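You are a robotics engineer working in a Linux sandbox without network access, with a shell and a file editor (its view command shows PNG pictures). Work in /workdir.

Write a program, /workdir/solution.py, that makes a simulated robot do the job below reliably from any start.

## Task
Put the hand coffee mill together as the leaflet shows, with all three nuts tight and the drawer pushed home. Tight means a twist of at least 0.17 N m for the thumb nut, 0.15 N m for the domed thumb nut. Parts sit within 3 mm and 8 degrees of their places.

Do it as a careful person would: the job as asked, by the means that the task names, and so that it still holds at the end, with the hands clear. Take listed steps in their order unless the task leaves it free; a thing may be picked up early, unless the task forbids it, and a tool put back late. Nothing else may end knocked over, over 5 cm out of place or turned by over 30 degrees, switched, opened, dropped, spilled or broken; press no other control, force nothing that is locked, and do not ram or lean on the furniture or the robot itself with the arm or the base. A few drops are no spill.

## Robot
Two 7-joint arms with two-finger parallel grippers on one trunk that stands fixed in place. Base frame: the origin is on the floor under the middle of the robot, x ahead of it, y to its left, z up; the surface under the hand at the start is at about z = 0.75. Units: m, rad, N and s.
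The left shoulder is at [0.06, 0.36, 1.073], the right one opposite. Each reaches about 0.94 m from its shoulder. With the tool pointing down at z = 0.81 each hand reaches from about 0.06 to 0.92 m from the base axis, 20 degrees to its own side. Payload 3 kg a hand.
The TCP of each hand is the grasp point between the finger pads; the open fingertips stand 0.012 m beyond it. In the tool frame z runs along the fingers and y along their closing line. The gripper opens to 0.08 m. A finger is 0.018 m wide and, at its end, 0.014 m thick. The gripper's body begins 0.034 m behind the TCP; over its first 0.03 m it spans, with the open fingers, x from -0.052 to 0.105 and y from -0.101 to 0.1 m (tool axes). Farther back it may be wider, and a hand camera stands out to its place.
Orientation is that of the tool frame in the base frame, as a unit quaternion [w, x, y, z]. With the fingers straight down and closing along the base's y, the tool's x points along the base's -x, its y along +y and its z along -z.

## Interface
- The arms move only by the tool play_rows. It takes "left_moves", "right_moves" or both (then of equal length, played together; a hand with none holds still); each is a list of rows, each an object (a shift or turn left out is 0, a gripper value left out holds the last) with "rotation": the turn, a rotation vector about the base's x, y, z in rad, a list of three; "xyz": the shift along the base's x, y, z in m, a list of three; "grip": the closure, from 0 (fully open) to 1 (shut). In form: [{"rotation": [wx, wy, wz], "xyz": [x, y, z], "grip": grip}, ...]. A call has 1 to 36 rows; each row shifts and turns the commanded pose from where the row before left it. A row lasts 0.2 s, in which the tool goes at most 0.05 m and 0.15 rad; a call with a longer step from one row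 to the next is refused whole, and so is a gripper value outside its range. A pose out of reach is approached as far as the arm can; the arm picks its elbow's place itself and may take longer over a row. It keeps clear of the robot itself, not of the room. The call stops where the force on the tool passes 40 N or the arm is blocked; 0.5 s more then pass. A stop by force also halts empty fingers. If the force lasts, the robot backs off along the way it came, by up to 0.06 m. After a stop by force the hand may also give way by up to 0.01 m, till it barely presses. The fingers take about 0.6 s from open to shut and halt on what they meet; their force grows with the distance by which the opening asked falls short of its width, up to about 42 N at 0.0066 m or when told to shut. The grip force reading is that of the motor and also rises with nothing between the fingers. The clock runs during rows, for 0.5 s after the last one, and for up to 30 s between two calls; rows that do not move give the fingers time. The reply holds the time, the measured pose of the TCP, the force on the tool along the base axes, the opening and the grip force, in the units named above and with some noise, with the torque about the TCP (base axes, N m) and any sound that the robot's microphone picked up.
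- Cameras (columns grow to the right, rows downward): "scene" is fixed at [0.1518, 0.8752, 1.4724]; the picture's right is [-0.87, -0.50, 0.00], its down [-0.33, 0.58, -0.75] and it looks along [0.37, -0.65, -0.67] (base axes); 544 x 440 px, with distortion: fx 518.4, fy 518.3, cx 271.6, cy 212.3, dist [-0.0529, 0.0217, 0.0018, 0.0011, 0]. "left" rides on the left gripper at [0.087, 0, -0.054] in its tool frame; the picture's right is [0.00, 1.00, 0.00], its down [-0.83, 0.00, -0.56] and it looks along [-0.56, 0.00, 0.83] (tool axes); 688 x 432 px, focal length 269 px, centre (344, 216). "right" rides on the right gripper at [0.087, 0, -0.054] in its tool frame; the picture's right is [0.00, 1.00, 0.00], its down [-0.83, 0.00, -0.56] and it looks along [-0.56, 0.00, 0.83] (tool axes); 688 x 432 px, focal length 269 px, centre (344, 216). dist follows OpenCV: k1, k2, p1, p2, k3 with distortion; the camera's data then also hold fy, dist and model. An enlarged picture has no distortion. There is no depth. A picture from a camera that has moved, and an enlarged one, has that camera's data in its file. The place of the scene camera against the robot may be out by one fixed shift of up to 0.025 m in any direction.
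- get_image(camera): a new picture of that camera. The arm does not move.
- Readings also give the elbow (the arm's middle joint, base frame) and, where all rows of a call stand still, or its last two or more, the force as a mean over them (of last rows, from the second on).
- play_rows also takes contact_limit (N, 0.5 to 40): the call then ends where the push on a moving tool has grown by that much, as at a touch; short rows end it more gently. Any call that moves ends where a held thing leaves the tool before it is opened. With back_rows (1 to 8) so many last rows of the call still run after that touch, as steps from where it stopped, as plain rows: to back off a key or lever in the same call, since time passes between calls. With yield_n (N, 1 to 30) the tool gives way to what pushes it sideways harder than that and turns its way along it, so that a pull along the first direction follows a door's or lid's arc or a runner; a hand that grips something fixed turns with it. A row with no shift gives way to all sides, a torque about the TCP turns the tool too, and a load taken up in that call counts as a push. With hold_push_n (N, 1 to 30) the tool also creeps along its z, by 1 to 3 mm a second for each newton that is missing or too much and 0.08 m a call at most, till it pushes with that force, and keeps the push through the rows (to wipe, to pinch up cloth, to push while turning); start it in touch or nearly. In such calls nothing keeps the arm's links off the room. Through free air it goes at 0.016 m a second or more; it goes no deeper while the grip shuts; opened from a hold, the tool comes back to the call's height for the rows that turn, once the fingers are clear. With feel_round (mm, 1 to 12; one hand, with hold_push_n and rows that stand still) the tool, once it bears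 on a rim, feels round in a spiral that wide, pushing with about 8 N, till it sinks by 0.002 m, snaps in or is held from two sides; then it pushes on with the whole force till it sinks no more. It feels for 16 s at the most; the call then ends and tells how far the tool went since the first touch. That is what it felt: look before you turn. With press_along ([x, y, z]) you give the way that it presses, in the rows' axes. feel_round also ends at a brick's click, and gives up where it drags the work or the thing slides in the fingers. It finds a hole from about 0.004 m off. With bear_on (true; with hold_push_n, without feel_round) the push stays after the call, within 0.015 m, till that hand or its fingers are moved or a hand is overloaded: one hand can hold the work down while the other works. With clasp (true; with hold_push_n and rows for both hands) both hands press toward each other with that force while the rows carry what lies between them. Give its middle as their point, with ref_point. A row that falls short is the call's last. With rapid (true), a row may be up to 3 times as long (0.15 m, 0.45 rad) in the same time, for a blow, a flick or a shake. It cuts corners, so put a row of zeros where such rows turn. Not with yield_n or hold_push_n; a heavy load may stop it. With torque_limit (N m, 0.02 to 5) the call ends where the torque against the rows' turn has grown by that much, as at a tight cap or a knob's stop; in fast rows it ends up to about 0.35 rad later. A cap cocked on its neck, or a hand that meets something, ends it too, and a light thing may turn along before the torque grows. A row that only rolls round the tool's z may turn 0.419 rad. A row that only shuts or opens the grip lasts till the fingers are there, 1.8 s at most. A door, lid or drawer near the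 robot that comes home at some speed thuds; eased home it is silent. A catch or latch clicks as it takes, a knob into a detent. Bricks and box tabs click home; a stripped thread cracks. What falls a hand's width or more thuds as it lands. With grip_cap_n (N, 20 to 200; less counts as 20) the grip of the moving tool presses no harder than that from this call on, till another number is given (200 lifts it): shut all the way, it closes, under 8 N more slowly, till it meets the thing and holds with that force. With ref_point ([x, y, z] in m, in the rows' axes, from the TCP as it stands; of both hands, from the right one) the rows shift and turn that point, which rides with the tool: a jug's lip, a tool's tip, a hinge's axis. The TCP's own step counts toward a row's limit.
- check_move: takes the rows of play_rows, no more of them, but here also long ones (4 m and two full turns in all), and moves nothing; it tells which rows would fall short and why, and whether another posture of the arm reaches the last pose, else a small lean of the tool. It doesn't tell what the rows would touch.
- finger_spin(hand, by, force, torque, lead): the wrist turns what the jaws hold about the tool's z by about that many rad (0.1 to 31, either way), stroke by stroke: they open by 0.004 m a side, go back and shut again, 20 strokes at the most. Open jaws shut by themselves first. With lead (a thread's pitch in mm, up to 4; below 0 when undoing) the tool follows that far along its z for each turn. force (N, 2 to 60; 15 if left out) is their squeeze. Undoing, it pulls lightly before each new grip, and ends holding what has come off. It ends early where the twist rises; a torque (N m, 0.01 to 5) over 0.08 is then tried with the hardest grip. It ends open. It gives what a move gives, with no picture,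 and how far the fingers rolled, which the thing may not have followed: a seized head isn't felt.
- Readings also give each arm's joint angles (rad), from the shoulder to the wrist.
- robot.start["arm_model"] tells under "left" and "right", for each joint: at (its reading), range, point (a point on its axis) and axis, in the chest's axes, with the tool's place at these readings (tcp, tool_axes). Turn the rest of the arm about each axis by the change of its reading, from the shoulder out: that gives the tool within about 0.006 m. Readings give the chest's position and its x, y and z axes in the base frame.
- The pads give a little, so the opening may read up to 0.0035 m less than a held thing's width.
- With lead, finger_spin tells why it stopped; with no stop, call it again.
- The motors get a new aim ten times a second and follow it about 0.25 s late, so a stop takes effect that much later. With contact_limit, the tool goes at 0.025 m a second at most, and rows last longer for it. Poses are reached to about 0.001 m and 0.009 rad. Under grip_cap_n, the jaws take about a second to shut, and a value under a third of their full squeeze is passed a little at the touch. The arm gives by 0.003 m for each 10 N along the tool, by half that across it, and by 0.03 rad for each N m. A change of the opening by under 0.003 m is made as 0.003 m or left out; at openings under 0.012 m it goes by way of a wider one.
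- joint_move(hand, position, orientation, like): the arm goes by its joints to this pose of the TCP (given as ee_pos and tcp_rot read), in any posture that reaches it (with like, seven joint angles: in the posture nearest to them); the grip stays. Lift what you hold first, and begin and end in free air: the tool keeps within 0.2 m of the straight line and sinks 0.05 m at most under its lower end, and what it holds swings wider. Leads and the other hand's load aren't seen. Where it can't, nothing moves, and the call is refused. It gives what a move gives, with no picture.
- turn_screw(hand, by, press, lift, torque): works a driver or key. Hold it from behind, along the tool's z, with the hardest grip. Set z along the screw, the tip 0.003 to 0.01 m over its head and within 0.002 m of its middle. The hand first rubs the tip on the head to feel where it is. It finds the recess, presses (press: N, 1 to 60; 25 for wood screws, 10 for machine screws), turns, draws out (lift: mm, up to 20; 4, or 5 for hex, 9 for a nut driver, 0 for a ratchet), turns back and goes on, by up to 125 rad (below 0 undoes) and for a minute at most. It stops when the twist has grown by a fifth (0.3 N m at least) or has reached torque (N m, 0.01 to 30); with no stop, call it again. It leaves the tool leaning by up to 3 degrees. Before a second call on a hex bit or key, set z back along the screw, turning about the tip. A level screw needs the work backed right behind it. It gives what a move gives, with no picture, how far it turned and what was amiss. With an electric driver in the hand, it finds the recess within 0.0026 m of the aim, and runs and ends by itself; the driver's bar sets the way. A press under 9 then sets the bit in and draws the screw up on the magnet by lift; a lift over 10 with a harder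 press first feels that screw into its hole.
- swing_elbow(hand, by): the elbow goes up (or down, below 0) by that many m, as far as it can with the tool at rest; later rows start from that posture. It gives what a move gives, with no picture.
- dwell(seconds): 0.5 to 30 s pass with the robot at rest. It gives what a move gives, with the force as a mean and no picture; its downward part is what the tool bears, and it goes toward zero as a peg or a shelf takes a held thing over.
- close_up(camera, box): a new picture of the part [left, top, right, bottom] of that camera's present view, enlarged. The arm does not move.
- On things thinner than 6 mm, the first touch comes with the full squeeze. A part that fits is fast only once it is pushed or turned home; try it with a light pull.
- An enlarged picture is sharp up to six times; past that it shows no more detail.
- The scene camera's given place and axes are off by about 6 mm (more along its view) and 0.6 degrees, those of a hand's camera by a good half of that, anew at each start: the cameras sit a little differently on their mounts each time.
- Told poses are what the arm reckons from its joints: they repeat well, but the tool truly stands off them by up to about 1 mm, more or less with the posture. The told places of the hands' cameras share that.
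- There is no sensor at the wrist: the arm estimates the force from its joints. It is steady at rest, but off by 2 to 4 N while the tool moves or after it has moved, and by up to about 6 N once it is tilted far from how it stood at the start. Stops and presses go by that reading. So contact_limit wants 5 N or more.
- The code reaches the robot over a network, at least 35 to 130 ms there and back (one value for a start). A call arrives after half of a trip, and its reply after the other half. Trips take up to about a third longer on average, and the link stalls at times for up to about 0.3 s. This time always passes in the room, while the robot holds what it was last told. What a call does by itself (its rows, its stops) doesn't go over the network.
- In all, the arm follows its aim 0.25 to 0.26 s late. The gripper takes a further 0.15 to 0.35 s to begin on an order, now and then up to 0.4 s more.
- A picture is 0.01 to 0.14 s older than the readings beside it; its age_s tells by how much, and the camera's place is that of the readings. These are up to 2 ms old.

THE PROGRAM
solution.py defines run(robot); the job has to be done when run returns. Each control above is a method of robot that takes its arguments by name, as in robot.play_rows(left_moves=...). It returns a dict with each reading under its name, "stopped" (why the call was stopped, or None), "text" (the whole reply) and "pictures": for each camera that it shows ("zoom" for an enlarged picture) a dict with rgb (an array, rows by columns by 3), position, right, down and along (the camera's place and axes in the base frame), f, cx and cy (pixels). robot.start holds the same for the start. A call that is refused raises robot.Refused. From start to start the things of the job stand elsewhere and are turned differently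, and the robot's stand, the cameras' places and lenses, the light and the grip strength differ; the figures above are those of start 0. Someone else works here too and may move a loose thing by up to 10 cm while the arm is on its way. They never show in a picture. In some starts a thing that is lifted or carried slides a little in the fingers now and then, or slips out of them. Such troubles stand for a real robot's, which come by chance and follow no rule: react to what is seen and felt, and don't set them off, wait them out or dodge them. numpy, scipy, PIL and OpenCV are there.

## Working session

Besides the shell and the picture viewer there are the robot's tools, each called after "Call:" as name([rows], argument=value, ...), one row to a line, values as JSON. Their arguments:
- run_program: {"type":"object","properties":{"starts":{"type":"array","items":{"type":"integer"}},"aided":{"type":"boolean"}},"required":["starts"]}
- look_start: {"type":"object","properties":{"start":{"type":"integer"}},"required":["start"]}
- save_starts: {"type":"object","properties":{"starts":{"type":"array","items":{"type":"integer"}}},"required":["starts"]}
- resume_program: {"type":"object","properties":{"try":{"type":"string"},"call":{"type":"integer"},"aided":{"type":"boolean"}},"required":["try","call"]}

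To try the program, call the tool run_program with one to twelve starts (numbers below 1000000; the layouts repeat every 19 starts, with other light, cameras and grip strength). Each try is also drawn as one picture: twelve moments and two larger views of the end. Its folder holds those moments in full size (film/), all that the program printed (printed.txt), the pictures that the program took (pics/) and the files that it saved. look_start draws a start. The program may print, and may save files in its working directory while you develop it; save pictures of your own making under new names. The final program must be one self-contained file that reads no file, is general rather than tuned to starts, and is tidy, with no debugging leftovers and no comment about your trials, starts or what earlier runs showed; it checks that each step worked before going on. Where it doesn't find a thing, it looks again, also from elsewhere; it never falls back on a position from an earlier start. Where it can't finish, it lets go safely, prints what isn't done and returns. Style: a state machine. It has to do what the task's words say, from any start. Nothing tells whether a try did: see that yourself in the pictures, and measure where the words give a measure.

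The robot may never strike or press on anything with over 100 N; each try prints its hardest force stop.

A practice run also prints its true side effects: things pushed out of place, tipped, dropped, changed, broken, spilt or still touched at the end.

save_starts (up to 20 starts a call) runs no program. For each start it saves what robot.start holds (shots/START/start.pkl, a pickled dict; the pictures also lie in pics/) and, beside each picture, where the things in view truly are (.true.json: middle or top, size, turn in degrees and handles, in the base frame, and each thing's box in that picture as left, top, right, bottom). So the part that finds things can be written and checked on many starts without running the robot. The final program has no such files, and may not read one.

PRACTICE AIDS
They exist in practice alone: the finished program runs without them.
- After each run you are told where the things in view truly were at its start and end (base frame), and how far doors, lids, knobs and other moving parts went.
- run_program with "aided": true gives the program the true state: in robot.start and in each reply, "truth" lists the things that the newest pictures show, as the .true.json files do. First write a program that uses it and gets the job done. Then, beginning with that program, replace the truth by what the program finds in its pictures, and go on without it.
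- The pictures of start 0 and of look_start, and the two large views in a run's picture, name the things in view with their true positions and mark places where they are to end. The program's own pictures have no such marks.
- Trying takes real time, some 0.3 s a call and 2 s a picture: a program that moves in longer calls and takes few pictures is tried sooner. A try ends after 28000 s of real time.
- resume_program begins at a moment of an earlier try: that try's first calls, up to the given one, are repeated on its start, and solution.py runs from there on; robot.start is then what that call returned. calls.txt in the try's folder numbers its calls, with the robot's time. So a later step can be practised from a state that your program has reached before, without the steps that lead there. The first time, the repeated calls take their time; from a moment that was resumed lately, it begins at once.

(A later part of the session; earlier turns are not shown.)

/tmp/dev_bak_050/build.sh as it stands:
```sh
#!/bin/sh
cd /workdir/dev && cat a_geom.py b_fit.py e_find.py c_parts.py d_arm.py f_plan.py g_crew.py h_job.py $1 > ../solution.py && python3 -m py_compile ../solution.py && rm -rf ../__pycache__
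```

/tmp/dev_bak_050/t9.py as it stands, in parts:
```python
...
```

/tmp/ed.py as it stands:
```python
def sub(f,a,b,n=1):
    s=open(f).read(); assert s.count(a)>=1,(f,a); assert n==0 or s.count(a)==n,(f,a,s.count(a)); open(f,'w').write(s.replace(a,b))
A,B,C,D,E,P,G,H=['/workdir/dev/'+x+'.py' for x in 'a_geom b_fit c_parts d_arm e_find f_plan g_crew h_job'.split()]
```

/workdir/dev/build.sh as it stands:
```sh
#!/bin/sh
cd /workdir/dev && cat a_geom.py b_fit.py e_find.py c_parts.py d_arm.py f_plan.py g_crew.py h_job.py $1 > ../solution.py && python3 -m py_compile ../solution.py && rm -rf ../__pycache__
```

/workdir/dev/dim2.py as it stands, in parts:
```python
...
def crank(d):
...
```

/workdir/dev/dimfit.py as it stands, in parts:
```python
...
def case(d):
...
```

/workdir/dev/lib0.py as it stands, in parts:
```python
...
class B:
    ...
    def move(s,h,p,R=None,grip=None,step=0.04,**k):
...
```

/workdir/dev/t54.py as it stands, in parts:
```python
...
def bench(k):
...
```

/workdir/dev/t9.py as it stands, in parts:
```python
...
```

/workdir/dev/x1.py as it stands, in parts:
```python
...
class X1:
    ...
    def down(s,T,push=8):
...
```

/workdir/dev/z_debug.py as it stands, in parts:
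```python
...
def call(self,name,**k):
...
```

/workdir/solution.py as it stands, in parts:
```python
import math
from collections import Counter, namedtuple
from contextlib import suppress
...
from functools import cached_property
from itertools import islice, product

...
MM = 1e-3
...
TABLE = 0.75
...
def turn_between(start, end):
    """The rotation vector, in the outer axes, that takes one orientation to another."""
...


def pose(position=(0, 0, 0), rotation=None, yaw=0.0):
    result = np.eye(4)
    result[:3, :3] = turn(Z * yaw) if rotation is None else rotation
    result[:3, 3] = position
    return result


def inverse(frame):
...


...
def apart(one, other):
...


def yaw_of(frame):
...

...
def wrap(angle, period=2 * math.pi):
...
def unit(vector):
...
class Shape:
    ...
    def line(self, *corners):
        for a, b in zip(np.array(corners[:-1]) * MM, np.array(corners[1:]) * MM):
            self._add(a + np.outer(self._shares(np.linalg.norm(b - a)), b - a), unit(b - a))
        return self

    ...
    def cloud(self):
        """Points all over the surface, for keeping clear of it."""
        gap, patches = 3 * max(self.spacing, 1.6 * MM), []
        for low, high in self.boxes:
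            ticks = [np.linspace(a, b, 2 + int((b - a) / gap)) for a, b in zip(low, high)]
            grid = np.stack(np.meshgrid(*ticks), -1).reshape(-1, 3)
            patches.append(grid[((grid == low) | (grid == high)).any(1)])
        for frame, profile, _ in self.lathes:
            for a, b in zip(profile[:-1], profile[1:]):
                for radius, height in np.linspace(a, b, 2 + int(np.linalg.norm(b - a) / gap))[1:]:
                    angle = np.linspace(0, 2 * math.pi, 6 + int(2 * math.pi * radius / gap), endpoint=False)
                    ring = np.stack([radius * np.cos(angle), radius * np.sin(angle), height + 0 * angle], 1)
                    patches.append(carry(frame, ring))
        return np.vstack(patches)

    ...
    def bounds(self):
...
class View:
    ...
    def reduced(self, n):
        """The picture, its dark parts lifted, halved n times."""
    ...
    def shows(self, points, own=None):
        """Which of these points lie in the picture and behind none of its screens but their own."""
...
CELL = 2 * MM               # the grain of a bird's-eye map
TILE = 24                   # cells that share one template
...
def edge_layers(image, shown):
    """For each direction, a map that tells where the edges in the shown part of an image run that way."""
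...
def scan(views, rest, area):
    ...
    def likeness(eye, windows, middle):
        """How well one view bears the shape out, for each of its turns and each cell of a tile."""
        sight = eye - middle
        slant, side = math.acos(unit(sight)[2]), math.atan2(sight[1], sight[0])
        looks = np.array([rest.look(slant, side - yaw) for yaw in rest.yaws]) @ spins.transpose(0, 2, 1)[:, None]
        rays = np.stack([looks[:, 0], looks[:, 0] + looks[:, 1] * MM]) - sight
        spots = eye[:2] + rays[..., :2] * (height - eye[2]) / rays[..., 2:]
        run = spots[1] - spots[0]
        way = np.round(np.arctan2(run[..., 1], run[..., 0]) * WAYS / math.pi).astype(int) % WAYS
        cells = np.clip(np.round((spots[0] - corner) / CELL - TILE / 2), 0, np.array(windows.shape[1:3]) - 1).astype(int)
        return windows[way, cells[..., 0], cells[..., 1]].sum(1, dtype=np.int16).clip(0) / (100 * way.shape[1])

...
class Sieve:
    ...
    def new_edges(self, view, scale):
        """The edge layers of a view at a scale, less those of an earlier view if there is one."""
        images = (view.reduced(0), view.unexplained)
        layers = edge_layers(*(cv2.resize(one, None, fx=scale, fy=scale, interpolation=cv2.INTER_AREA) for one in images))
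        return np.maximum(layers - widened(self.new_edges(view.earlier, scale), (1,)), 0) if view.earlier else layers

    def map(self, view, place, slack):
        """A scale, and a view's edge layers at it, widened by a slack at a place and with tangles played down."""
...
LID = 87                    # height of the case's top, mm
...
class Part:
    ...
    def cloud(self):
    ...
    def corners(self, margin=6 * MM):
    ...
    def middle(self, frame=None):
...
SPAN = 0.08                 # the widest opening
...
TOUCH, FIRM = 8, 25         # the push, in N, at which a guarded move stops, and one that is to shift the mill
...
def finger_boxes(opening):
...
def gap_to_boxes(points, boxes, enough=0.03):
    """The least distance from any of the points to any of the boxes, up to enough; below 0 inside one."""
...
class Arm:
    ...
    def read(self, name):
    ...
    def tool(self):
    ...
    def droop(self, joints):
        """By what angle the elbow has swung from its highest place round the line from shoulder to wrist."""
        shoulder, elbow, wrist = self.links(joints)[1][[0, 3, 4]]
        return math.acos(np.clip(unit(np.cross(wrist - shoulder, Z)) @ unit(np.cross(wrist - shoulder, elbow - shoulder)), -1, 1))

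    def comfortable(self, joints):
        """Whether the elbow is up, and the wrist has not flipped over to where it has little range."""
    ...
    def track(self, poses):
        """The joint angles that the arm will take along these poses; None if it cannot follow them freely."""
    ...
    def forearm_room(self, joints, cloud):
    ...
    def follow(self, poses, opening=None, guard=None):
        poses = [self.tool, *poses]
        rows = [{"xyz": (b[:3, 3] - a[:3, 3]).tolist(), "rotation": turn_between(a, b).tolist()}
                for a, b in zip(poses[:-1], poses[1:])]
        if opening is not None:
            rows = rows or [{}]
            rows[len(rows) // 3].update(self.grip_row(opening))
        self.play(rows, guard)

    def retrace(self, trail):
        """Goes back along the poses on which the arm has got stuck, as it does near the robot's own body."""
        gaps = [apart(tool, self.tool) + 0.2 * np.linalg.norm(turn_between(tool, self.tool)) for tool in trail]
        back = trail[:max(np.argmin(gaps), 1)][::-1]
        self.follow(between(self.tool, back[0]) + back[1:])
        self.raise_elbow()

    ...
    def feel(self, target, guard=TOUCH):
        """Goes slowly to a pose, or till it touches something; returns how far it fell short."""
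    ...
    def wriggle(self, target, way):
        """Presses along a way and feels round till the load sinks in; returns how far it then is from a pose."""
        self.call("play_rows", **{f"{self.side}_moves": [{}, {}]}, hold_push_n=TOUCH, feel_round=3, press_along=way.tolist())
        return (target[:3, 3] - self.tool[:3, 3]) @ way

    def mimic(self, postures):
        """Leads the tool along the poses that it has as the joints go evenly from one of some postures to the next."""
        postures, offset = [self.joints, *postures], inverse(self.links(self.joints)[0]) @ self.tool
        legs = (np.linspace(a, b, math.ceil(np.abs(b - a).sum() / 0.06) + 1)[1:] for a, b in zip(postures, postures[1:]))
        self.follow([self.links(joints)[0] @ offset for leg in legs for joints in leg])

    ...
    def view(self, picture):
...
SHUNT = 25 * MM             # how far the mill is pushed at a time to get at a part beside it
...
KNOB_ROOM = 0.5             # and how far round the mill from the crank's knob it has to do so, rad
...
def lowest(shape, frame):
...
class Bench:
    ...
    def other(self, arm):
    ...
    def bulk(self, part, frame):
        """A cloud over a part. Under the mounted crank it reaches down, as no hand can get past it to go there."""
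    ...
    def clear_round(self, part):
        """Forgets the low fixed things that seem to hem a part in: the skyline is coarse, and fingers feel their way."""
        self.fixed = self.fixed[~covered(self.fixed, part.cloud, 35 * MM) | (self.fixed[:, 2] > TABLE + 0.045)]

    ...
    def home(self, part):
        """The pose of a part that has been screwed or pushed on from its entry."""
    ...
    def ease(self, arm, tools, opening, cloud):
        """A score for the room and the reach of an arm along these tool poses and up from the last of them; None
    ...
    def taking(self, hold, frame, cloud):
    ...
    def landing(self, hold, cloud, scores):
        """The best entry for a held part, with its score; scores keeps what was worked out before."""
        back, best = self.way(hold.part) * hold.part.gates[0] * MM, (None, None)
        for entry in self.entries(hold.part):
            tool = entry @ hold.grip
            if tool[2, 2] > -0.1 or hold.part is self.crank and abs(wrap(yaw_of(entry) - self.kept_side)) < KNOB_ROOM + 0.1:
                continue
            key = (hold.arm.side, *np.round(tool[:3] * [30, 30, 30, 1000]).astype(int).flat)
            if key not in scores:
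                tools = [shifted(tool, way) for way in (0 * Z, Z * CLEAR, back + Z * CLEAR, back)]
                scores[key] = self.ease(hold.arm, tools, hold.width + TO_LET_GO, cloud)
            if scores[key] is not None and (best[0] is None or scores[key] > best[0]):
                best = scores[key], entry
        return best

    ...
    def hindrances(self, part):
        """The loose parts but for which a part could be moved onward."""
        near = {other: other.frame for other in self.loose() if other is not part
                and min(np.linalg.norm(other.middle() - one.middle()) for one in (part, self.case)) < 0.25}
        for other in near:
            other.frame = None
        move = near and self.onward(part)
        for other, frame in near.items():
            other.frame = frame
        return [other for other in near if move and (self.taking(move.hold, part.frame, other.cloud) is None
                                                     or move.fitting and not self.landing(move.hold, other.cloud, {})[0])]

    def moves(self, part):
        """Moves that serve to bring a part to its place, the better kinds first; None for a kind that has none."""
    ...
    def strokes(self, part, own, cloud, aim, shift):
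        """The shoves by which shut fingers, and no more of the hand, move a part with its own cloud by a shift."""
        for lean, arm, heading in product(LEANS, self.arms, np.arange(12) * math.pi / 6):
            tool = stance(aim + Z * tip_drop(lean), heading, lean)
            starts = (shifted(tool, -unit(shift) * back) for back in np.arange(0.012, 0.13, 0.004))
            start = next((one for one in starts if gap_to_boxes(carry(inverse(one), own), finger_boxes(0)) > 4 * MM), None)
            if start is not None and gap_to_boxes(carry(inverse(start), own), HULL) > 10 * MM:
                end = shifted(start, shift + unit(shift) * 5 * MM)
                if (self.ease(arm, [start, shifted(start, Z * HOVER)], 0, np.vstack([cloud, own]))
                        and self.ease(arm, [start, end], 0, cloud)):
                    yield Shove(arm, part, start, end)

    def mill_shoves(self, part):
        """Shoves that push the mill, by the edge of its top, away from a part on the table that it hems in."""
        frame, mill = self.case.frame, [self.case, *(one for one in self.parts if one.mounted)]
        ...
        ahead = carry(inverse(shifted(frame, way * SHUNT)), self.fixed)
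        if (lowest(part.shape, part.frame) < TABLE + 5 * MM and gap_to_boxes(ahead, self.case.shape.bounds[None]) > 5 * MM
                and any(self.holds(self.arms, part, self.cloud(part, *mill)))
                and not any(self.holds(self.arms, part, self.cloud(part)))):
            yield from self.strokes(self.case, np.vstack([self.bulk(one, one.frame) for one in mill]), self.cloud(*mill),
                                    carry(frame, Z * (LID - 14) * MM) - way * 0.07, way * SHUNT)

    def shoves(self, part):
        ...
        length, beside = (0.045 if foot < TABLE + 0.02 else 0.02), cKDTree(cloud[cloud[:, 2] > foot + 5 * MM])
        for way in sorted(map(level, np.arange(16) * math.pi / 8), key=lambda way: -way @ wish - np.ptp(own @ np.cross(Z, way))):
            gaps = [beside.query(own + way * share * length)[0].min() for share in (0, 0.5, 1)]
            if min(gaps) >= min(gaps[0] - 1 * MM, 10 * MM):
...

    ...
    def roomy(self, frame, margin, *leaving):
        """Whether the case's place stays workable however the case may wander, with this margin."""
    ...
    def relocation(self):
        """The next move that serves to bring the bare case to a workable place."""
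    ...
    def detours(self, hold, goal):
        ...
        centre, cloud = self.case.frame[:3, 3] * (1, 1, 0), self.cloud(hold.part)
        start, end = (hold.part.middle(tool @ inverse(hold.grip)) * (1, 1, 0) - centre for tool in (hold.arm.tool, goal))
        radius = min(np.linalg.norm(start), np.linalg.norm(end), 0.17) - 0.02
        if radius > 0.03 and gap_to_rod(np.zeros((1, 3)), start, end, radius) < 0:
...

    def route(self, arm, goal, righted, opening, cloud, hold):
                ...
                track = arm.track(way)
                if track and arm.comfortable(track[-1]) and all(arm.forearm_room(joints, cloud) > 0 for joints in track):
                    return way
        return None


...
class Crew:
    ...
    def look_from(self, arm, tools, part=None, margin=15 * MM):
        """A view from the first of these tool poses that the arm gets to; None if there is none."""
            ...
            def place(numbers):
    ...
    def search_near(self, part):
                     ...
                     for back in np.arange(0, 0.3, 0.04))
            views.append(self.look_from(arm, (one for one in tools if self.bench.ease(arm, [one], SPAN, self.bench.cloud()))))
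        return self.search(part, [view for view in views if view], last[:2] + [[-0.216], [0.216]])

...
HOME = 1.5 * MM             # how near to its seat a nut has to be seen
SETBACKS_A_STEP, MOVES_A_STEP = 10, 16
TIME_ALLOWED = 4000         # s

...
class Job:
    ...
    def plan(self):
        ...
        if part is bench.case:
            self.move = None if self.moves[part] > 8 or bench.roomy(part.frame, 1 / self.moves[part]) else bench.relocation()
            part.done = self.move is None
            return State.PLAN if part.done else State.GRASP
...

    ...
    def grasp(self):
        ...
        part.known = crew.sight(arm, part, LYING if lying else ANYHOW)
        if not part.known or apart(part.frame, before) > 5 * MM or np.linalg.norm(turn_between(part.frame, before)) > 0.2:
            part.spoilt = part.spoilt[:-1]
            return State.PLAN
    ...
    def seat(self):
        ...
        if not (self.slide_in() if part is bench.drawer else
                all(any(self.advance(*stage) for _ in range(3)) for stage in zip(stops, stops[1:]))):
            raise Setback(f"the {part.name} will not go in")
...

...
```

```bash
cd /workdir && cp -r dev /tmp/dev_bak_057 && python3 - <<'EOF'
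exec(open('/tmp/ed.py').read())
sub(A,'import math\nfrom collections','''"""Puts the hand coffee mill together as its leaflet shows.

The left hand's camera first surveys the table. Parts are found and measured by laying models of their edges onto
pictures; whatever else stands there is kept as a relief to stay clear of. The parts are then fitted in the
leaflet's order. Each is measured again where it lies, in the fingers and before its place, is brought home by
touch, and is seen to sit there before the next is taken. Nuts are screwed down till they are seen to be home and
withstand their twist. A part that is lost, lies badly or is in the way is looked for and put down anew.

Poses are 4 x 4 matrices in the base frame. Lengths are in m unless they are said to be in mm.
The state machine is the class Job, at the end.
"""

import math
from collections''')
sub(D,'''        return math.acos(np.clip(unit(np.cross(wrist - shoulder, Z)) @ unit(np.cross(wrist - shoulder, elbow - shoulder)), -1, 1))
''','''        plumb, actual = unit(np.cross(wrist - shoulder, [Z, elbow - shoulder]))
        return math.acos(np.clip(plumb @ actual, -1, 1))
''')
sub(D,'''        self.call("play_rows", **{f"{self.side}_moves": [{}, {}]}, hold_push_n=TOUCH, feel_round=3, press_along=way.tolist())
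''','''        self.call("play_rows", **{f"{self.side}_moves": [{}, {}]}, hold_push_n=TOUCH, feel_round=3,
                  press_along=way.tolist())
''')
sub(D,'''        legs = (np.linspace(a, b, math.ceil(np.abs(b - a).sum() / 0.06) + 1)[1:] for a, b in zip(postures, postures[1:]))
''','''        legs = (np.linspace(a, b, math.ceil(np.abs(b - a).sum() / 0.06) + 1)[1:] for a, b in pairwise(postures))
''')
sub(A,'from itertools import islice, product','from itertools import islice, pairwise, product')
sub(D,'for a, b in zip(poses[:-1], poses[1:])]','for a, b in pairwise(poses)]')
sub(A,'for a, b in zip(np.array(corners[:-1]) * MM, np.array(corners[1:]) * MM):','for a, b in pairwise(np.array(corners) * MM):')
sub(A,'for a, b in zip(profile[:-1], profile[1:]):','for a, b in pairwise(profile):')
sub(A,'in zip(profile[:-1], profile[1:]):','in pairwise(profile):')
sub(H,'for stage in zip(stops, stops[1:]))):','for stage in pairwise(stops))):')
sub(E,'''        cells = np.clip(np.round((spots[0] - corner) / CELL - TILE / 2), 0, np.array(windows.shape[1:3]) - 1).astype(int)
''','''        cells = np.round((spots[0] - corner) / CELL - TILE / 2).clip(0, np.array(windows.shape[1:3]) - 1).astype(int)
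''')
sub(E,'''        images = (view.reduced(0), view.unexplained)
        layers = edge_layers(*(cv2.resize(one, None, fx=scale, fy=scale, interpolation=cv2.INTER_AREA) for one in images))
''','''        layers = edge_layers(*(cv2.resize(image, None, fx=scale, fy=scale, interpolation=cv2.INTER_AREA)
                               for image in (view.reduced(0), view.unexplained)))
''')
sub(P,'"""Forgets the low fixed things that seem to hem a part in: the skyline is coarse, and fingers feel their way."""','"""Forgets the low fixed things that seem to hem a part in: the skyline is coarse, and fingers can feel."""')
sub(P,'''            if tool[2, 2] > -0.1 or hold.part is self.crank and abs(wrap(yaw_of(entry) - self.kept_side)) < KNOB_ROOM + 0.1:
''','''            on_kept_side = abs(wrap(yaw_of(entry) - self.kept_side)) < KNOB_ROOM + 0.1
            if tool[2, 2] > -0.1 or hold.part is self.crank and on_kept_side:
''')
sub(P,'''        return [other for other in near if move and (self.taking(move.hold, part.frame, other.cloud) is None
                                                     or move.fitting and not self.landing(move.hold, other.cloud, {})[0])]
''','''        return [other for other in (near if move else ()) if self.taking(move.hold, part.frame, other.cloud) is None
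                or move.fitting and not self.landing(move.hold, other.cloud, {})[0]]
''')
sub(P,'''            start = next((one for one in starts if gap_to_boxes(carry(inverse(one), own), finger_boxes(0)) > 4 * MM), None)
''','''            clear = (one for one in starts if gap_to_boxes(carry(inverse(one), own), finger_boxes(0)) > 4 * MM)
            start = next(clear, None)
''')
sub(P,'''        if (lowest(part.shape, part.frame) < TABLE + 5 * MM and gap_to_boxes(ahead, self.case.shape.bounds[None]) > 5 * MM
''','''        if (lowest(part.shape, part.frame) < TABLE + 5 * MM
                and gap_to_boxes(ahead, self.case.shape.bounds[None]) > 5 * MM
''')
sub(P,'''            yield from self.strokes(self.case, np.vstack([self.bulk(one, one.frame) for one in mill]), self.cloud(*mill),
                                    carry(frame, Z * (LID - 14) * MM) - way * 0.07, way * SHUNT)
''','''            own, edge = np.vstack([self.bulk(one, one.frame) for one in mill]), carry(frame, Z * (LID - 14) * MM)
            yield from self.strokes(self.case, own, self.cloud(*mill), edge - way * 0.07, way * SHUNT)
''')
sub(P,'''        for way in sorted(map(level, np.arange(16) * math.pi / 8), key=lambda way: -way @ wish - np.ptp(own @ np.cross(Z, way))):
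''','''        ways = map(level, np.arange(16) * math.pi / 8)
        for way in sorted(ways, key=lambda way: -way @ wish - np.ptp(own @ np.cross(Z, way))):
''')
sub(P,'''        start, end = (hold.part.middle(tool @ inverse(hold.grip)) * (1, 1, 0) - centre for tool in (hold.arm.tool, goal))
''','''        frames = (tool @ inverse(hold.grip) for tool in (hold.arm.tool, goal))
        start, end = (hold.part.middle(frame) * (1, 1, 0) - centre for frame in frames)
''')
sub(P,'''                if track and arm.comfortable(track[-1]) and all(arm.forearm_room(joints, cloud) > 0 for joints in track):
''','''                if track and arm.comfortable(track[-1]) and all(arm.forearm_room(one, cloud) > 0 for one in track):
''')
sub(G,'''            views.append(self.look_from(arm, (one for one in tools if self.bench.ease(arm, [one], SPAN, self.bench.cloud()))))
''','''            reached = (one for one in tools if self.bench.ease(arm, [one], SPAN, self.bench.cloud()))
            views.append(self.look_from(arm, reached))
''')
sub(H,'''            self.move = None if self.moves[part] > 8 or bench.roomy(part.frame, 1 / self.moves[part]) else bench.relocation()
''','''            will_do = self.moves[part] > 8 or bench.roomy(part.frame, 1 / self.moves[part])
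            self.move = None if will_do else bench.relocation()
''')
sub(H,'''        if not part.known or apart(part.frame, before) > 5 * MM or np.linalg.norm(turn_between(part.frame, before)) > 0.2:
''','''        if not part.known or apart(part.frame, before) > 5 * MM or angle_between(part.frame, before) > 0.2:
''')
sub(A,'''def pose(position''','''def angle_between(one, other):
    return np.linalg.norm(turn_between(one, other))


def pose(position''')
import re
for f in (B,C,D,E,P,G,H):
    s=open(f).read(); t=re.sub(r'np\.linalg\.norm\(turn_between\(([^()]*)\)\)',r'angle_between(\1)',s); open(f,'w').write(t); print(f,s.count('np.linalg.norm(turn_between'),t.count('np.linalg.norm(turn_between'))
for name,doc in dict(
 plan='Takes up the first part of the leaflet that is not done; the case is done once there is room round it.',
 find='Looks for the missing part: where it was, round about there, and then all over the table.',
 measure='The crank fits the square in four ways only, and has to leave one side free for the hand that stops it.',
 grasp='Measures the part from just over it, takes it if it still lies as planned, and sees how it is held.',
 carry='Brings the held part before its place on the mill, or over a place on the table.',
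 seat='Leads the held part into the mill, aiming anew at each gate, and lets go of it.',
 check='Goes on only if the part that was let go is seen in its place.',
 set_down='Lowers the held part till it touches the table, lets go of it and sees how it lies.',
 shove='Pushes the part, or the mill beside it; the part has then to be found again.',
 tighten='Screws a nut tight. The spindle would turn with the domed nut, so the right hand stops the crank.',
 push='Pushes the drawer by its knob till it has met its stop and is seen to be home.',
 recover='Backs out of any tight place, and has a part that is still held put down.',
 leave='Puts down what is held, parks both arms and prints what is not done.').items():
    sub(H,f'    def {name}(self):\n',f'    def {name}(self):\n        """{doc}"""\n')
sub(H,'''SETBACKS_A_STEP, MOVES_A_STEP = 10, 16
TIME_ALLOWED = 4000         # s''','''SETBACKS_A_STEP, MOVES_A_STEP = 14, 24      # after so many, a step is given up
TIME_ALLOWED = 5000         # s''')
EOF
sh dev/build.sh; awk 'length>120{print FILENAME":"FNR": "length}' dev/[a-h]_*.py; grep -n "TIME_ALLOWED\|SETBACKS" dev/z_debug.py; grep -n "np.linalg.norm(turn_between" solution.py
```

```text
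/workdir/dev/b_fit.py 0 0
/workdir/dev/c_parts.py 0 0
/workdir/dev/d_arm.py 2 0
/workdir/dev/e_find.py 0 0
/workdir/dev/f_plan.py 2 0
/workdir/dev/g_crew.py 0 0
/workdir/dev/h_job.py 3 1
74:TIME_ALLOWED=2400
48:    return np.linalg.norm(turn_between(one, other))
2586:        sagged = np.linalg.norm(turn_between(part.frame, lifted) * (1, 1, 0)) > 0.1
```

```bash
cd /workdir && sh dev/build.sh z_debug.py && OMP_NUM_THREADS=1 python3 dev/t9.py 2 | cut -c1-120
```

```text
    drawer : right drawer [812.4 -92.6 750.0] yaw -55.0 -> [463.4 -45.6 750.0] yaw -55.0
    carry drawer straight top 54
    carry drawer detour top 101
The mill is put together.
== 2: 852 s, 182 calls, 115 pics, 2 jm, 5 se, cpu 27 {'views left': 4, ('things', 'ring burr', 'SEAT', 'left'): 1, ('thi
```

Call:
run_program(starts=[172,173,174,175,176,177,178,179,180,181,182,183])

```text
start 172: the program ran to its end; ended at 954 s after 546 calls; force stops 0; side effects: none; picture: runs/058_start172/film.png
truly, at the start (base frame, m): mill case middle [0.762, 0.296, 0.802], turned -173.0 degrees; burr spindle middle [0.595, 0.226, 0.808], turned 99.0 degrees; ring burr middle [0.505, 0.415, 0.765], turned 16.0 degrees; hopper middle [0.659, 0.554, 0.777], turned 93.0 degrees; thrust collar middle [0.67, 0.421, 0.754], turned 147.0 degrees; crank middle [0.773, 0.014, 0.769], turned 175.0 degrees; grounds drawer middle [0.533, 0.049, 0.771], turned 93.0 degrees; thumb nut middle [0.58, 0.327, 0.759], turned 117.0 degrees; thumb nut middle [0.576, 0.43, 0.759], turned 60.0 degrees; domed thumb nut middle [0.565, 0.161, 0.76], turned -77.0 degrees; mint syrup middle [0.608, -0.19, 0.816], turned -87.0 degrees; vanilla syrup middle [0.678, -0.115, 0.816], turned -84.0 degrees
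truly, at the end (base frame, m): mill case middle [0.727, 0.297, 0.802], turned -144.0 degrees; burr spindle middle [0.727, 0.296, 0.862], turned -150.0 degrees; ring burr middle [0.727, 0.297, 0.832], turned 37.0 degrees; hopper middle [0.727, 0.297, 0.864], turned 81.0 degrees; thrust collar middle [0.727, 0.297, 0.895], turned 49.0 degrees; crank middle [0.692, 0.27, 0.918], turned -143.0 degrees; grounds drawer middle [0.716, 0.313, 0.783], turned -144.0 degrees; thumb nut middle [0.715, 0.216, 0.85], turned 97.0 degrees; thumb nut middle [0.74, 0.378, 0.85], turned 48.0 degrees; domed thumb nut middle [0.727, 0.296, 0.919], turned -120.0 degrees
The mill is put together.

start 173: the program ran to its end; ended at 1304 s after 705 calls; force stops 0; side effects: none; picture: runs/058_start173/film.png
truly, at the start (base frame, m): mill case middle [0.657, 0.207, 0.802], turned -170.0 degrees; burr spindle middle [0.522, 0.325, 0.808], turned -53.0 degrees; ring burr middle [0.606, 0.409, 0.765], turned 15.0 degrees; hopper middle [0.667, 0.592, 0.777], turned 137.0 degrees; thrust collar middle [0.682, 0.371, 0.754], turned 58.0 degrees; crank middle [0.429, 0.275, 0.769], turned -64.0 degrees; grounds drawer middle [0.849, -0.067, 0.771], turned -55.0 degrees; thumb nut middle [0.673, 0.05, 0.759], turned 152.0 degrees; thumb nut middle [0.471, 0.05, 0.759], turned 157.0 degrees; domed thumb nut middle [0.604, -0.068, 0.76], turned 22.0 degrees; mint syrup middle [0.558, -0.24, 0.816], turned -87.0 degrees; vanilla syrup middle [0.628, -0.165, 0.816], turned -84.0 degrees
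truly, at the end (base frame, m): mill case middle [0.651, 0.219, 0.802], turned -153.0 degrees; burr spindle middle [0.651, 0.219, 0.862], turned 111.0 degrees; ring burr middle [0.651, 0.219, 0.832], turned 27.0 degrees; hopper middle [0.651, 0.22, 0.864], turned 71.0 degrees; thrust collar middle [0.651, 0.219, 0.895], turned -36.0 degrees; crank middle [0.611, 0.199, 0.918], turned -153.0 degrees; grounds drawer middle [0.643, 0.237, 0.783], turned -153.0 degrees; thumb nut middle [0.677, 0.297, 0.85], turned -77.0 degrees; thumb nut middle [0.625, 0.141, 0.85], turned 107.0 degrees; domed thumb nut middle [0.65, 0.219, 0.919], turned -82.0 degrees
domed nut: the part slipped out of the fingers
domed nut: no hand could take it as it lay
The mill is put together.

start 174: the program ran to its end; ended at 1152 s after 656 calls; force stops 0; side effects: none; picture: runs/058_start174/film.png
truly, at the start (base frame, m): mill case middle [0.664, 0.262, 0.802], turned -85.0 degrees; burr spindle middle [0.655, 0.105, 0.808], turned -68.0 degrees; ring burr middle [0.533, 0.33, 0.765], turned -1.0 degrees; hopper middle [0.692, 0.539, 0.777], turned 176.0 degrees; thrust collar middle [0.766, 0.393, 0.754], turned 95.0 degrees; crank middle [0.72, 0.065, 0.769], turned -95.0 degrees; grounds drawer middle [0.492, 0.065, 0.771], turned -1.0 degrees; thumb nut middle [0.666, -0.007, 0.759], turned 155.0 degrees; thumb nut middle [0.785, 0.035, 0.759], turned 41.0 degrees; domed thumb nut middle [0.573, 0.389, 0.76], turned 84.0 degrees; vanilla syrup middle [0.628, -0.165, 0.816], turned -84.0 degrees; mint syrup middle [0.558, -0.24, 0.816], turned -87.0 degrees; cherry syrup middle [0.718, -0.245, 0.816], turned -98.0 degrees
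truly, at the end (base frame, m): mill case middle [0.667, 0.261, 0.802], turned -55.0 degrees; burr spindle middle [0.668, 0.26, 0.863], turned 28.0 degrees; hopper middle [0.668, 0.26, 0.864], turned 170.0 degrees; thrust collar middle [0.668, 0.26, 0.895], turned 40.0 degrees; crank middle [0.694, 0.223, 0.917], turned -55.0 degrees; grounds drawer middle [0.652, 0.249, 0.783], turned -55.0 degrees; thumb nut middle [0.587, 0.276, 0.85], turned 162.0 degrees; thumb nut middle [0.748, 0.247, 0.85], turned 178.0 degrees; domed thumb nut middle [0.669, 0.259, 0.919], turned 152.0 degrees
second thumb nut: the second thumb nut does not sit in the fingers as it should
second thumb nut: the part slipped out of the fingers
The mill is put together.

start 175: the program ran to its end; ended at 1104 s after 629 calls; force stops 0; side effects: none; picture: runs/058_start175/film.png
truly, at the start (base frame, m): mill case middle [0.695, 0.293, 0.802], turned 57.0 degrees; burr spindle middle [0.625, 0.599, 0.808], turned 93.0 degrees; ring burr middle [0.5, 0.31, 0.765], turned -161.0 degrees; hopper middle [0.429, 0.484, 0.777], turned 103.0 degrees; thrust collar middle [0.529, 0.22, 0.754], turned -83.0 degrees; crank middle [0.621, 0.076, 0.769], turned 99.0 degrees; grounds drawer middle [0.472, 0.026, 0.771], turned 129.0 degrees; thumb nut middle [0.775, 0.089, 0.759], turned -76.0 degrees; thumb nut middle [0.725, 0.098, 0.759], turned 93.0 degrees; domed thumb nut middle [0.464, 0.207, 0.76], turned -128.0 degrees; mint syrup middle [0.558, -0.24, 0.816], turned -87.0 degrees; vanilla syrup middle [0.628, -0.165, 0.816], turned -84.0 degrees
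truly, at the end (base frame, m): mill case middle [0.672, 0.264, 0.802], turned -4.0 degrees; burr spindle middle [0.673, 0.264, 0.863], turned 80.0 degrees; ring burr middle [0.672, 0.263, 0.832], turned 176.0 degrees; hopper middle [0.673, 0.264, 0.864], turned 42.0 degrees; thrust collar middle [0.673, 0.264, 0.895], turned -83.0 degrees; crank middle [0.718, 0.261, 0.917], turned -4.0 degrees; grounds drawer middle [0.671, 0.244, 0.783], turned -4.0 degrees; thumb nut middle [0.733, 0.318, 0.85], turned -88.0 degrees; thumb nut middle [0.61, 0.21, 0.85], turned 72.0 degrees; domed thumb nut middle [0.674, 0.264, 0.919], turned -98.0 degrees
ring burr: the part slipped out of the fingers
ring burr: the part slipped out of the fingers
domed nut: the part slipped out of the fingers
The mill is put together.

start 176: the program ran to its end; ended at 1243 s after 715 calls; force stops 0; side effects: none; picture: runs/058_start176/film.png
truly, at the start (base frame, m): mill case middle [0.617, 0.328, 0.802], turned 152.0 degrees; burr spindle middle [0.708, 0.544, 0.808], turned -82.0 degrees; ring burr middle [0.615, 0.507, 0.765], turned -117.0 degrees; hopper middle [0.535, 0.667, 0.777], turned -180.0 degrees; thrust collar middle [0.528, 0.469, 0.754], turned 42.0 degrees; crank middle [0.655, -0.032, 0.769], turned 22.0 degrees; grounds drawer middle [0.574, 0.121, 0.771], turned 131.0 degrees; thumb nut middle [0.709, 0.17, 0.759], turned -158.0 degrees; thumb nut middle [0.709, 0.039, 0.759], turned -53.0 degrees; domed thumb nut middle [0.452, 0.155, 0.76], turned -129.0 degrees; vanilla syrup middle [0.578, -0.115, 0.816], turned -84.0 degrees; mint syrup middle [0.508, -0.19, 0.816], turned -87.0 degrees; cherry syrup middle [0.668, -0.195,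 0.816], turned -98.0 degrees
truly, at the end (base frame, m): mill case middle [0.591, 0.331, 0.802], turned -166.0 degrees; burr spindle middle [0.59, 0.331, 0.862], turned 8.0 degrees; ring burr middle [0.591, 0.331, 0.832], turned -165.0 degrees; hopper middle [0.591, 0.331, 0.864], turned -121.0 degrees; thrust collar middle [0.591, 0.331, 0.895], turned -33.0 degrees; crank middle [0.548, 0.32, 0.918], turned -165.0 degrees; grounds drawer middle [0.585, 0.35, 0.783], turned -166.0 degrees; thumb nut middle [0.632, 0.402, 0.85], turned 37.0 degrees; thumb nut middle [0.549, 0.261, 0.85], turned -159.0 degrees; domed thumb nut middle [0.59, 0.331, 0.919], turned 170.0 degrees; syrup stand middle [0.563, -0.38, 0.767], turned -90.0 degrees
first thumb nut: the part slipped out of the fingers
The mill is put together.

start 177: the program ran to its end; ended at 996 s after 586 calls; force stops 0; side effects: none; picture: runs/058_start177/film.png
truly, at the start (base frame, m): mill case middle [0.637, 0.263, 0.802], turned 174.0 degrees; burr spindle middle [0.763, 0.351, 0.808], turned 81.0 degrees; ring burr middle [0.601, 0.442, 0.765], turned 147.0 degrees; hopper middle [0.658, 0.597, 0.777], turned 120.0 degrees; thrust collar middle [0.51, 0.36, 0.754], turned 87.0 degrees; crank middle [0.706, 0.038, 0.769], turned 77.0 degrees; grounds drawer middle [0.356, 0.166, 0.771], turned -57.0 degrees; thumb nut middle [0.427, 0.376, 0.759], turned 166.0 degrees; thumb nut middle [0.593, 0.109, 0.759], turned 106.0 degrees; domed thumb nut middle [0.483, 0.093, 0.76], turned -20.0 degrees; vanilla syrup middle [0.628, -0.165, 0.816], turned -84.0 degrees; mint syrup middle [0.558, -0.24, 0.816], turned -87.0 degrees; cherry syrup middle [0.718, -0.245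, 0.816], turned -98.0 degrees
truly, at the end (base frame, m): mill case middle [0.63, 0.262, 0.802], turned -170.0 degrees; burr spindle middle [0.63, 0.262, 0.862], turned -86.0 degrees; ring burr middle [0.63, 0.262, 0.832], turned -171.0 degrees; hopper middle [0.63, 0.262, 0.864], turned 54.0 degrees; thrust collar middle [0.63, 0.262, 0.895], turned -33.0 degrees; crank middle [0.587, 0.254, 0.918], turned -170.0 degrees; grounds drawer middle [0.627, 0.282, 0.783], turned -170.0 degrees; thumb nut middle [0.582, 0.196, 0.85], turned 90.0 degrees; thumb nut middle [0.677, 0.329, 0.85], turned 150.0 degrees; domed thumb nut middle [0.63, 0.261, 0.919], turned 78.0 degrees
The mill is put together.

start 178: the program ran to its end; ended at 1371 s after 737 calls; force stops 0; side effects: none; picture: runs/058_start178/film.png
truly, at the start (base frame, m): mill case middle [0.664, 0.305, 0.802], turned -91.0 degrees; burr spindle middle [0.491, 0.161, 0.808], turned 61.0 degrees; ring burr middle [0.405, 0.332, 0.765], turned 172.0 degrees; hopper middle [0.556, 0.62, 0.777], turned -159.0 degrees; thrust collar middle [0.493, 0.504, 0.754], turned 127.0 degrees; crank middle [0.602, 0.159, 0.769], turned 14.0 degrees; grounds drawer middle [0.536, 0.014, 0.771], turned -82.0 degrees; thumb nut middle [0.698, 0.181, 0.759], turned -101.0 degrees; thumb nut middle [0.533, 0.359, 0.759], turned 137.0 degrees; domed thumb nut middle [0.662, 0.425, 0.76], turned 1.0 degrees; vanilla syrup middle [0.578, -0.115, 0.816], turned -84.0 degrees; mint syrup middle [0.508, -0.19, 0.816], turned -87.0 degrees; cherry syrup middle [0.668, -0.195, 0.816], turned -98.0 degrees
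truly, at the end (base frame, m): mill case middle [0.545, 0.274, 0.802], turned -48.0 degrees; burr spindle middle [0.546, 0.273, 0.863], turned -55.0 degrees; ring burr middle [0.546, 0.274, 0.832], turned 132.0 degrees; hopper middle [0.546, 0.273, 0.864], turned 177.0 degrees; thrust collar middle [0.547, 0.273, 0.895], turned 98.0 degrees; crank middle [0.576, 0.239, 0.917], turned -49.0 degrees; grounds drawer middle [0.53, 0.261, 0.783], turned -48.0 degrees; thumb nut middle [0.463, 0.278, 0.85], turned 98.0 degrees; thumb nut middle [0.627, 0.27, 0.85], turned 81.0 degrees; domed thumb nut middle [0.547, 0.272, 0.919], turned 119.0 degrees; syrup stand middle [0.563, -0.38, 0.767], turned -90.0 degrees
case: the part slipped out of the fingers
case: the part slipped out of the fingers
crank: the part slipped out of the fingers
crank: the part slipped out of the fingers
The mill is put together.

start 179: the program ran to its end; ended at 1406 s after 688 calls; force stops 0; side effects: none; picture: runs/058_start179/film.png
truly, at the start (base frame, m): mill case middle [0.653, 0.28, 0.802], turned -175.0 degrees; burr spindle middle [0.664, 0.585, 0.808], turned 23.0 degrees; ring burr middle [0.4, 0.496, 0.765], turned -156.0 degrees; hopper middle [0.552, 0.527, 0.777], turned 106.0 degrees; thrust collar middle [0.392, 0.213, 0.754], turned -82.0 degrees; crank middle [0.74, 0.078, 0.769], turned -101.0 degrees; grounds drawer middle [0.571, 0.037, 0.771], turned -49.0 degrees; thumb nut middle [0.473, 0.291, 0.759], turned -128.0 degrees; thumb nut middle [0.868, 0.042, 0.759], turned 15.0 degrees; domed thumb nut middle [0.528, 0.368, 0.76], turned -127.0 degrees; vanilla syrup middle [0.578, -0.115, 0.816], turned -84.0 degrees; cherry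 syrup middle [0.668, -0.195, 0.816], turned -98.0 degrees; mint syrup middle [0.508, -0.19, 0.816], turned -87.0 degrees; syrup leaflet middle [0.867, -0.35, 0.883], turned -90.0 degrees
truly, at the end (base frame, m): mill case middle [0.656, 0.281, 0.802], turned -173.0 degrees; burr spindle middle [0.655, 0.281, 0.862], turned -179.0 degrees; ring burr middle [0.656, 0.281, 0.832], turned -173.0 degrees; hopper middle [0.655, 0.282, 0.864], turned 52.0 degrees; thrust collar middle [0.655, 0.281, 0.895], turned 52.0 degrees; crank middle [0.611, 0.276, 0.918], turned -173.0 degrees; grounds drawer middle [0.654, 0.301, 0.783], turned -173.0 degrees; thumb nut middle [0.606, 0.216, 0.85], turned -133.0 degrees; thumb nut middle [0.706, 0.346, 0.85], turned -178.0 degrees; domed thumb nut middle [0.654, 0.281, 0.919], turned 161.0 degrees; syrup stand middle [0.563, -0.38, 0.767], turned -90.0 degrees
first thumb nut: the part slipped out of the fingers
collar: the part slipped out of the fingers
domed nut: no hand could take it as it lay
domed nut: no hand could take it as it lay
domed nut: no hand could take it as it lay
domed nut: no hand could take it as it lay
The mill is put together.

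start 180: the program ran to its end; ended at 1026 s after 560 calls; force stops 0; side effects: none; picture: runs/058_start180/film.png
truly, at the start (base frame, m): mill case middle [0.723, 0.198, 0.802], turned 180.0 degrees; burr spindle middle [0.481, 0.362, 0.808], turned -2.0 degrees; ring burr middle [0.582, 0.101, 0.765], turned -14.0 degrees; hopper middle [0.735, 0.598, 0.777], turned -10.0 degrees; thrust collar middle [0.685, 0.444, 0.754], turned 11.0 degrees; crank middle [0.741, -0.005, 0.769], turned 42.0 degrees; grounds drawer middle [0.456, -0.057, 0.771], turned -168.0 degrees; thumb nut middle [0.531, 0.238, 0.759], turned 32.0 degrees; thumb nut middle [0.6, -0.035, 0.759], turned -155.0 degrees; domed thumb nut middle [0.72, 0.08, 0.76], turned 45.0 degrees; mint syrup middle [0.558, -0.24, 0.816], turned -87.0 degrees; vanilla syrup middle [0.628, -0.165, 0.816], turned -84.0 degrees
truly, at the end (base frame, m): mill case middle [0.686, 0.197, 0.802], turned -153.0 degrees; burr spindle middle [0.686, 0.197, 0.862], turned 110.0 degrees; ring burr middle [0.687, 0.197, 0.832], turned -152.0 degrees; hopper middle [0.686, 0.197, 0.864], turned -107.0 degrees; thrust collar middle [0.686, 0.197, 0.895], turned -97.0 degrees; crank middle [0.647, 0.177, 0.918], turned -154.0 degrees; grounds drawer middle [0.677, 0.214, 0.783], turned -153.0 degrees; thumb nut middle [0.711, 0.275, 0.85], turned -94.0 degrees; thumb nut middle [0.661, 0.119, 0.85], turned 153.0 degrees; domed thumb nut middle [0.686, 0.197, 0.919], turned -27.0 degrees
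The mill is put together.

start 181: the program ran to its end; ended at 972 s after 596 calls; force stops 0; side effects: none; picture: runs/058_start181/film.png
truly, at the start (base frame, m): mill case middle [0.477, 0.32, 0.802], turned 66.0 degrees; burr spindle middle [0.635, 0.338, 0.808], turned 35.0 degrees; ring burr middle [0.578, 0.495, 0.765], turned 65.0 degrees; hopper middle [0.567, 0.638, 0.777], turned 164.0 degrees; thrust collar middle [0.697, 0.328, 0.754], turned 158.0 degrees; crank middle [0.634, 0.175, 0.769], turned -64.0 degrees; grounds drawer middle [0.532, 0.03, 0.771], turned -81.0 degrees; thumb nut middle [0.406, 0.469, 0.759], turned 98.0 degrees; thumb nut middle [0.418, 0.158, 0.759], turned -83.0 degrees; domed thumb nut middle [0.696, 0.057, 0.76], turned 70.0 degrees; vanilla syrup middle [0.578, -0.115, 0.816], turned -84.0 degrees; mint syrup middle [0.508, -0.19, 0.816], turned -87.0 degrees; cherry syrup middle [0.668, -0.195, 0.816], turned -98.0 degrees
truly, at the end (base frame, m): mill case middle [0.48, 0.318, 0.802], turned 21.0 degrees; burr spindle middle [0.481, 0.319, 0.863], turned 105.0 degrees; ring burr middle [0.48, 0.319, 0.832], turned 21.0 degrees; hopper middle [0.481, 0.319, 0.864], turned -114.0 degrees; crank middle [0.523, 0.335, 0.917], turned 22.0 degrees; grounds drawer middle [0.486, 0.3, 0.783], turned 21.0 degrees; thumb nut middle [0.446, 0.243, 0.85], turned 148.0 degrees; thumb nut middle [0.513, 0.393, 0.85], turned -31.0 degrees; domed thumb nut middle [0.482, 0.319, 0.919], turned 82.0 degrees; syrup stand middle [0.563, -0.38, 0.767], turned -90.0 degrees
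The mill is put together.

start 182: the program ran to its end; ended at 1128 s after 646 calls; force stops 0; side effects: none; picture: runs/058_start182/film.png
truly, at the start (base frame, m): mill case middle [0.501, 0.2, 0.802], turned -36.0 degrees; burr spindle middle [0.661, 0.186, 0.808], turned -13.0 degrees; ring burr middle [0.548, 0.358, 0.765], turned 151.0 degrees; hopper middle [0.647, 0.518, 0.777], turned 4.0 degrees; thrust collar middle [0.444, 0.381, 0.754], turned -127.0 degrees; crank middle [0.788, 0.001, 0.769], turned -2.0 degrees; grounds drawer middle [0.584, -0.015, 0.771], turned -28.0 degrees; thumb nut middle [0.711, 0.08, 0.759], turned -140.0 degrees; thumb nut middle [0.722, 0.281, 0.759], turned -88.0 degrees; domed thumb nut middle [0.65, 0.269, 0.76], turned 163.0 degrees; vanilla syrup middle [0.628, -0.165, 0.816], turned -84.0 degrees; mint syrup middle [0.558, -0.24, 0.816], turned -87.0 degrees; cherry syrup middle [0.718, -0.245, 0.816], turned -98.0 degrees
truly, at the end (base frame, m): mill case middle [0.509, 0.199, 0.802], turned -37.0 degrees; burr spindle middle [0.51, 0.198, 0.863], turned -43.0 degrees; ring burr middle [0.509, 0.198, 0.832], turned 144.0 degrees; hopper middle [0.51, 0.198, 0.864], turned 8.0 degrees; thrust collar middle [0.511, 0.198, 0.895], turned -130.0 degrees; crank middle [0.547, 0.172, 0.917], turned -36.0 degrees; grounds drawer middle [0.498, 0.183, 0.783], turned -37.0 degrees; thumb nut middle [0.428, 0.187, 0.85], turned -149.0 degrees; thumb nut middle [0.59, 0.211, 0.85], turned -49.0 degrees; domed thumb nut middle [0.512, 0.197, 0.919], turned 11.0 degrees
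hopper: the hopper does not sit in the fingers as it should
hopper: the part slipped out of the fingers
The mill is put together.

start 183: the program ran to its end; ended at 1187 s after 687 calls; force stops 0; side effects: none; picture: runs/058_start183/film.png
truly, at the start (base frame, m): mill case middle [0.674, 0.264, 0.802], turned -91.0 degrees; burr spindle middle [0.66, 0.425, 0.808], turned -68.0 degrees; ring burr middle [0.517, 0.307, 0.765], turned 50.0 degrees; hopper middle [0.47, 0.475, 0.777], turned -114.0 degrees; thrust collar middle [0.595, 0.62, 0.754], turned 26.0 degrees; crank middle [0.562, 0.144, 0.769], turned -174.0 degrees; grounds drawer middle [0.575, -0.048, 0.771], turned -110.0 degrees; thumb nut middle [0.618, 0.052, 0.759], turned -152.0 degrees; thumb nut middle [0.378, 0.188, 0.759], turned -50.0 degrees; domed thumb nut middle [0.693, 0.153, 0.76], turned 162.0 degrees; vanilla syrup middle [0.628, -0.165, 0.816], turned -84.0 degrees; mint syrup middle [0.558, -0.24, 0.816], turned -87.0 degrees
truly, at the end (base frame, m): mill case middle [0.646, 0.299, 0.802], turned -16.0 degrees; burr spindle middle [0.647, 0.299, 0.863], turned 67.0 degrees; ring burr middle [0.647, 0.299, 0.832], turned -17.0 degrees; hopper middle [0.647, 0.299, 0.864], turned -151.0 degrees; thrust collar middle [0.647, 0.299, 0.895], turned 11.0 degrees; grounds drawer middle [0.641, 0.28, 0.783], turned -16.0 degrees; thumb nut middle [0.574, 0.26, 0.85], turned -174.0 degrees
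hopper: the part slipped out of the fingers
first thumb nut: the part slipped out of the fingers
The mill is put together.
```

```bash
cd /workdir; ls runs | tail -15; wc -l dev/*.py | tail -30; cat dev/build.sh; cat dev/lg.sh
```

```text
057_start169
057_start170
057_start171
058_start172
058_start173
058_start174
058_start175
058_start176
058_start177
058_start178
058_start179
058_start180
058_start181
058_start182
058_start183
    10 dev/t45.py
    13 dev/t46.py
    16 dev/t47.py
    11 dev/t48.py
     2 dev/t49.py
    16 dev/t5.py
     8 dev/t50.py
    20 dev/t51.py
    13 dev/t52.py
    12 dev/t53.py
    30 dev/t54.py
    12 dev/t55.py
    10 dev/t56.py
    13 dev/t57.py
     9 dev/t58.py
    30 dev/t6.py
    16 dev/t7.py
     7 dev/t8.py
    27 dev/t9.py
    16 dev/tv.py
   105 dev/x1.py
    23 dev/x2.py
    47 dev/x3.py
    16 dev/x4.py
    16 dev/x5.py
   110 dev/z_debug.py
    19 dev/z_drop.py
    14 dev/z_res.py
    12 dev/z_x1.py
  4671 total
#!/bin/sh
cd /workdir/dev && cat a_geom.py b_fit.py e_find.py c_parts.py d_arm.py f_plan.py g_crew.py h_job.py $1 > ../solution.py && python3 -m py_compile ../solution.py && rm -rf ../__pycache__
#!/bin/sh
# lg.sh dir from to
sed -e 's/ q \[.*//' -e 's/stopped in row.*as much as was asked.*/touch/' -e 's/; the commanded pose.*//' -e 's/ (the readings.*//' -e 's/np.float64//g' -e 's/  */ /g' runs/$1/log.txt | awk -v a=$2 -v b=$3 '$1>=a && $1<=b' | grep -v "call play_rows.*touch" | cut -c1-${4:-150}
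```

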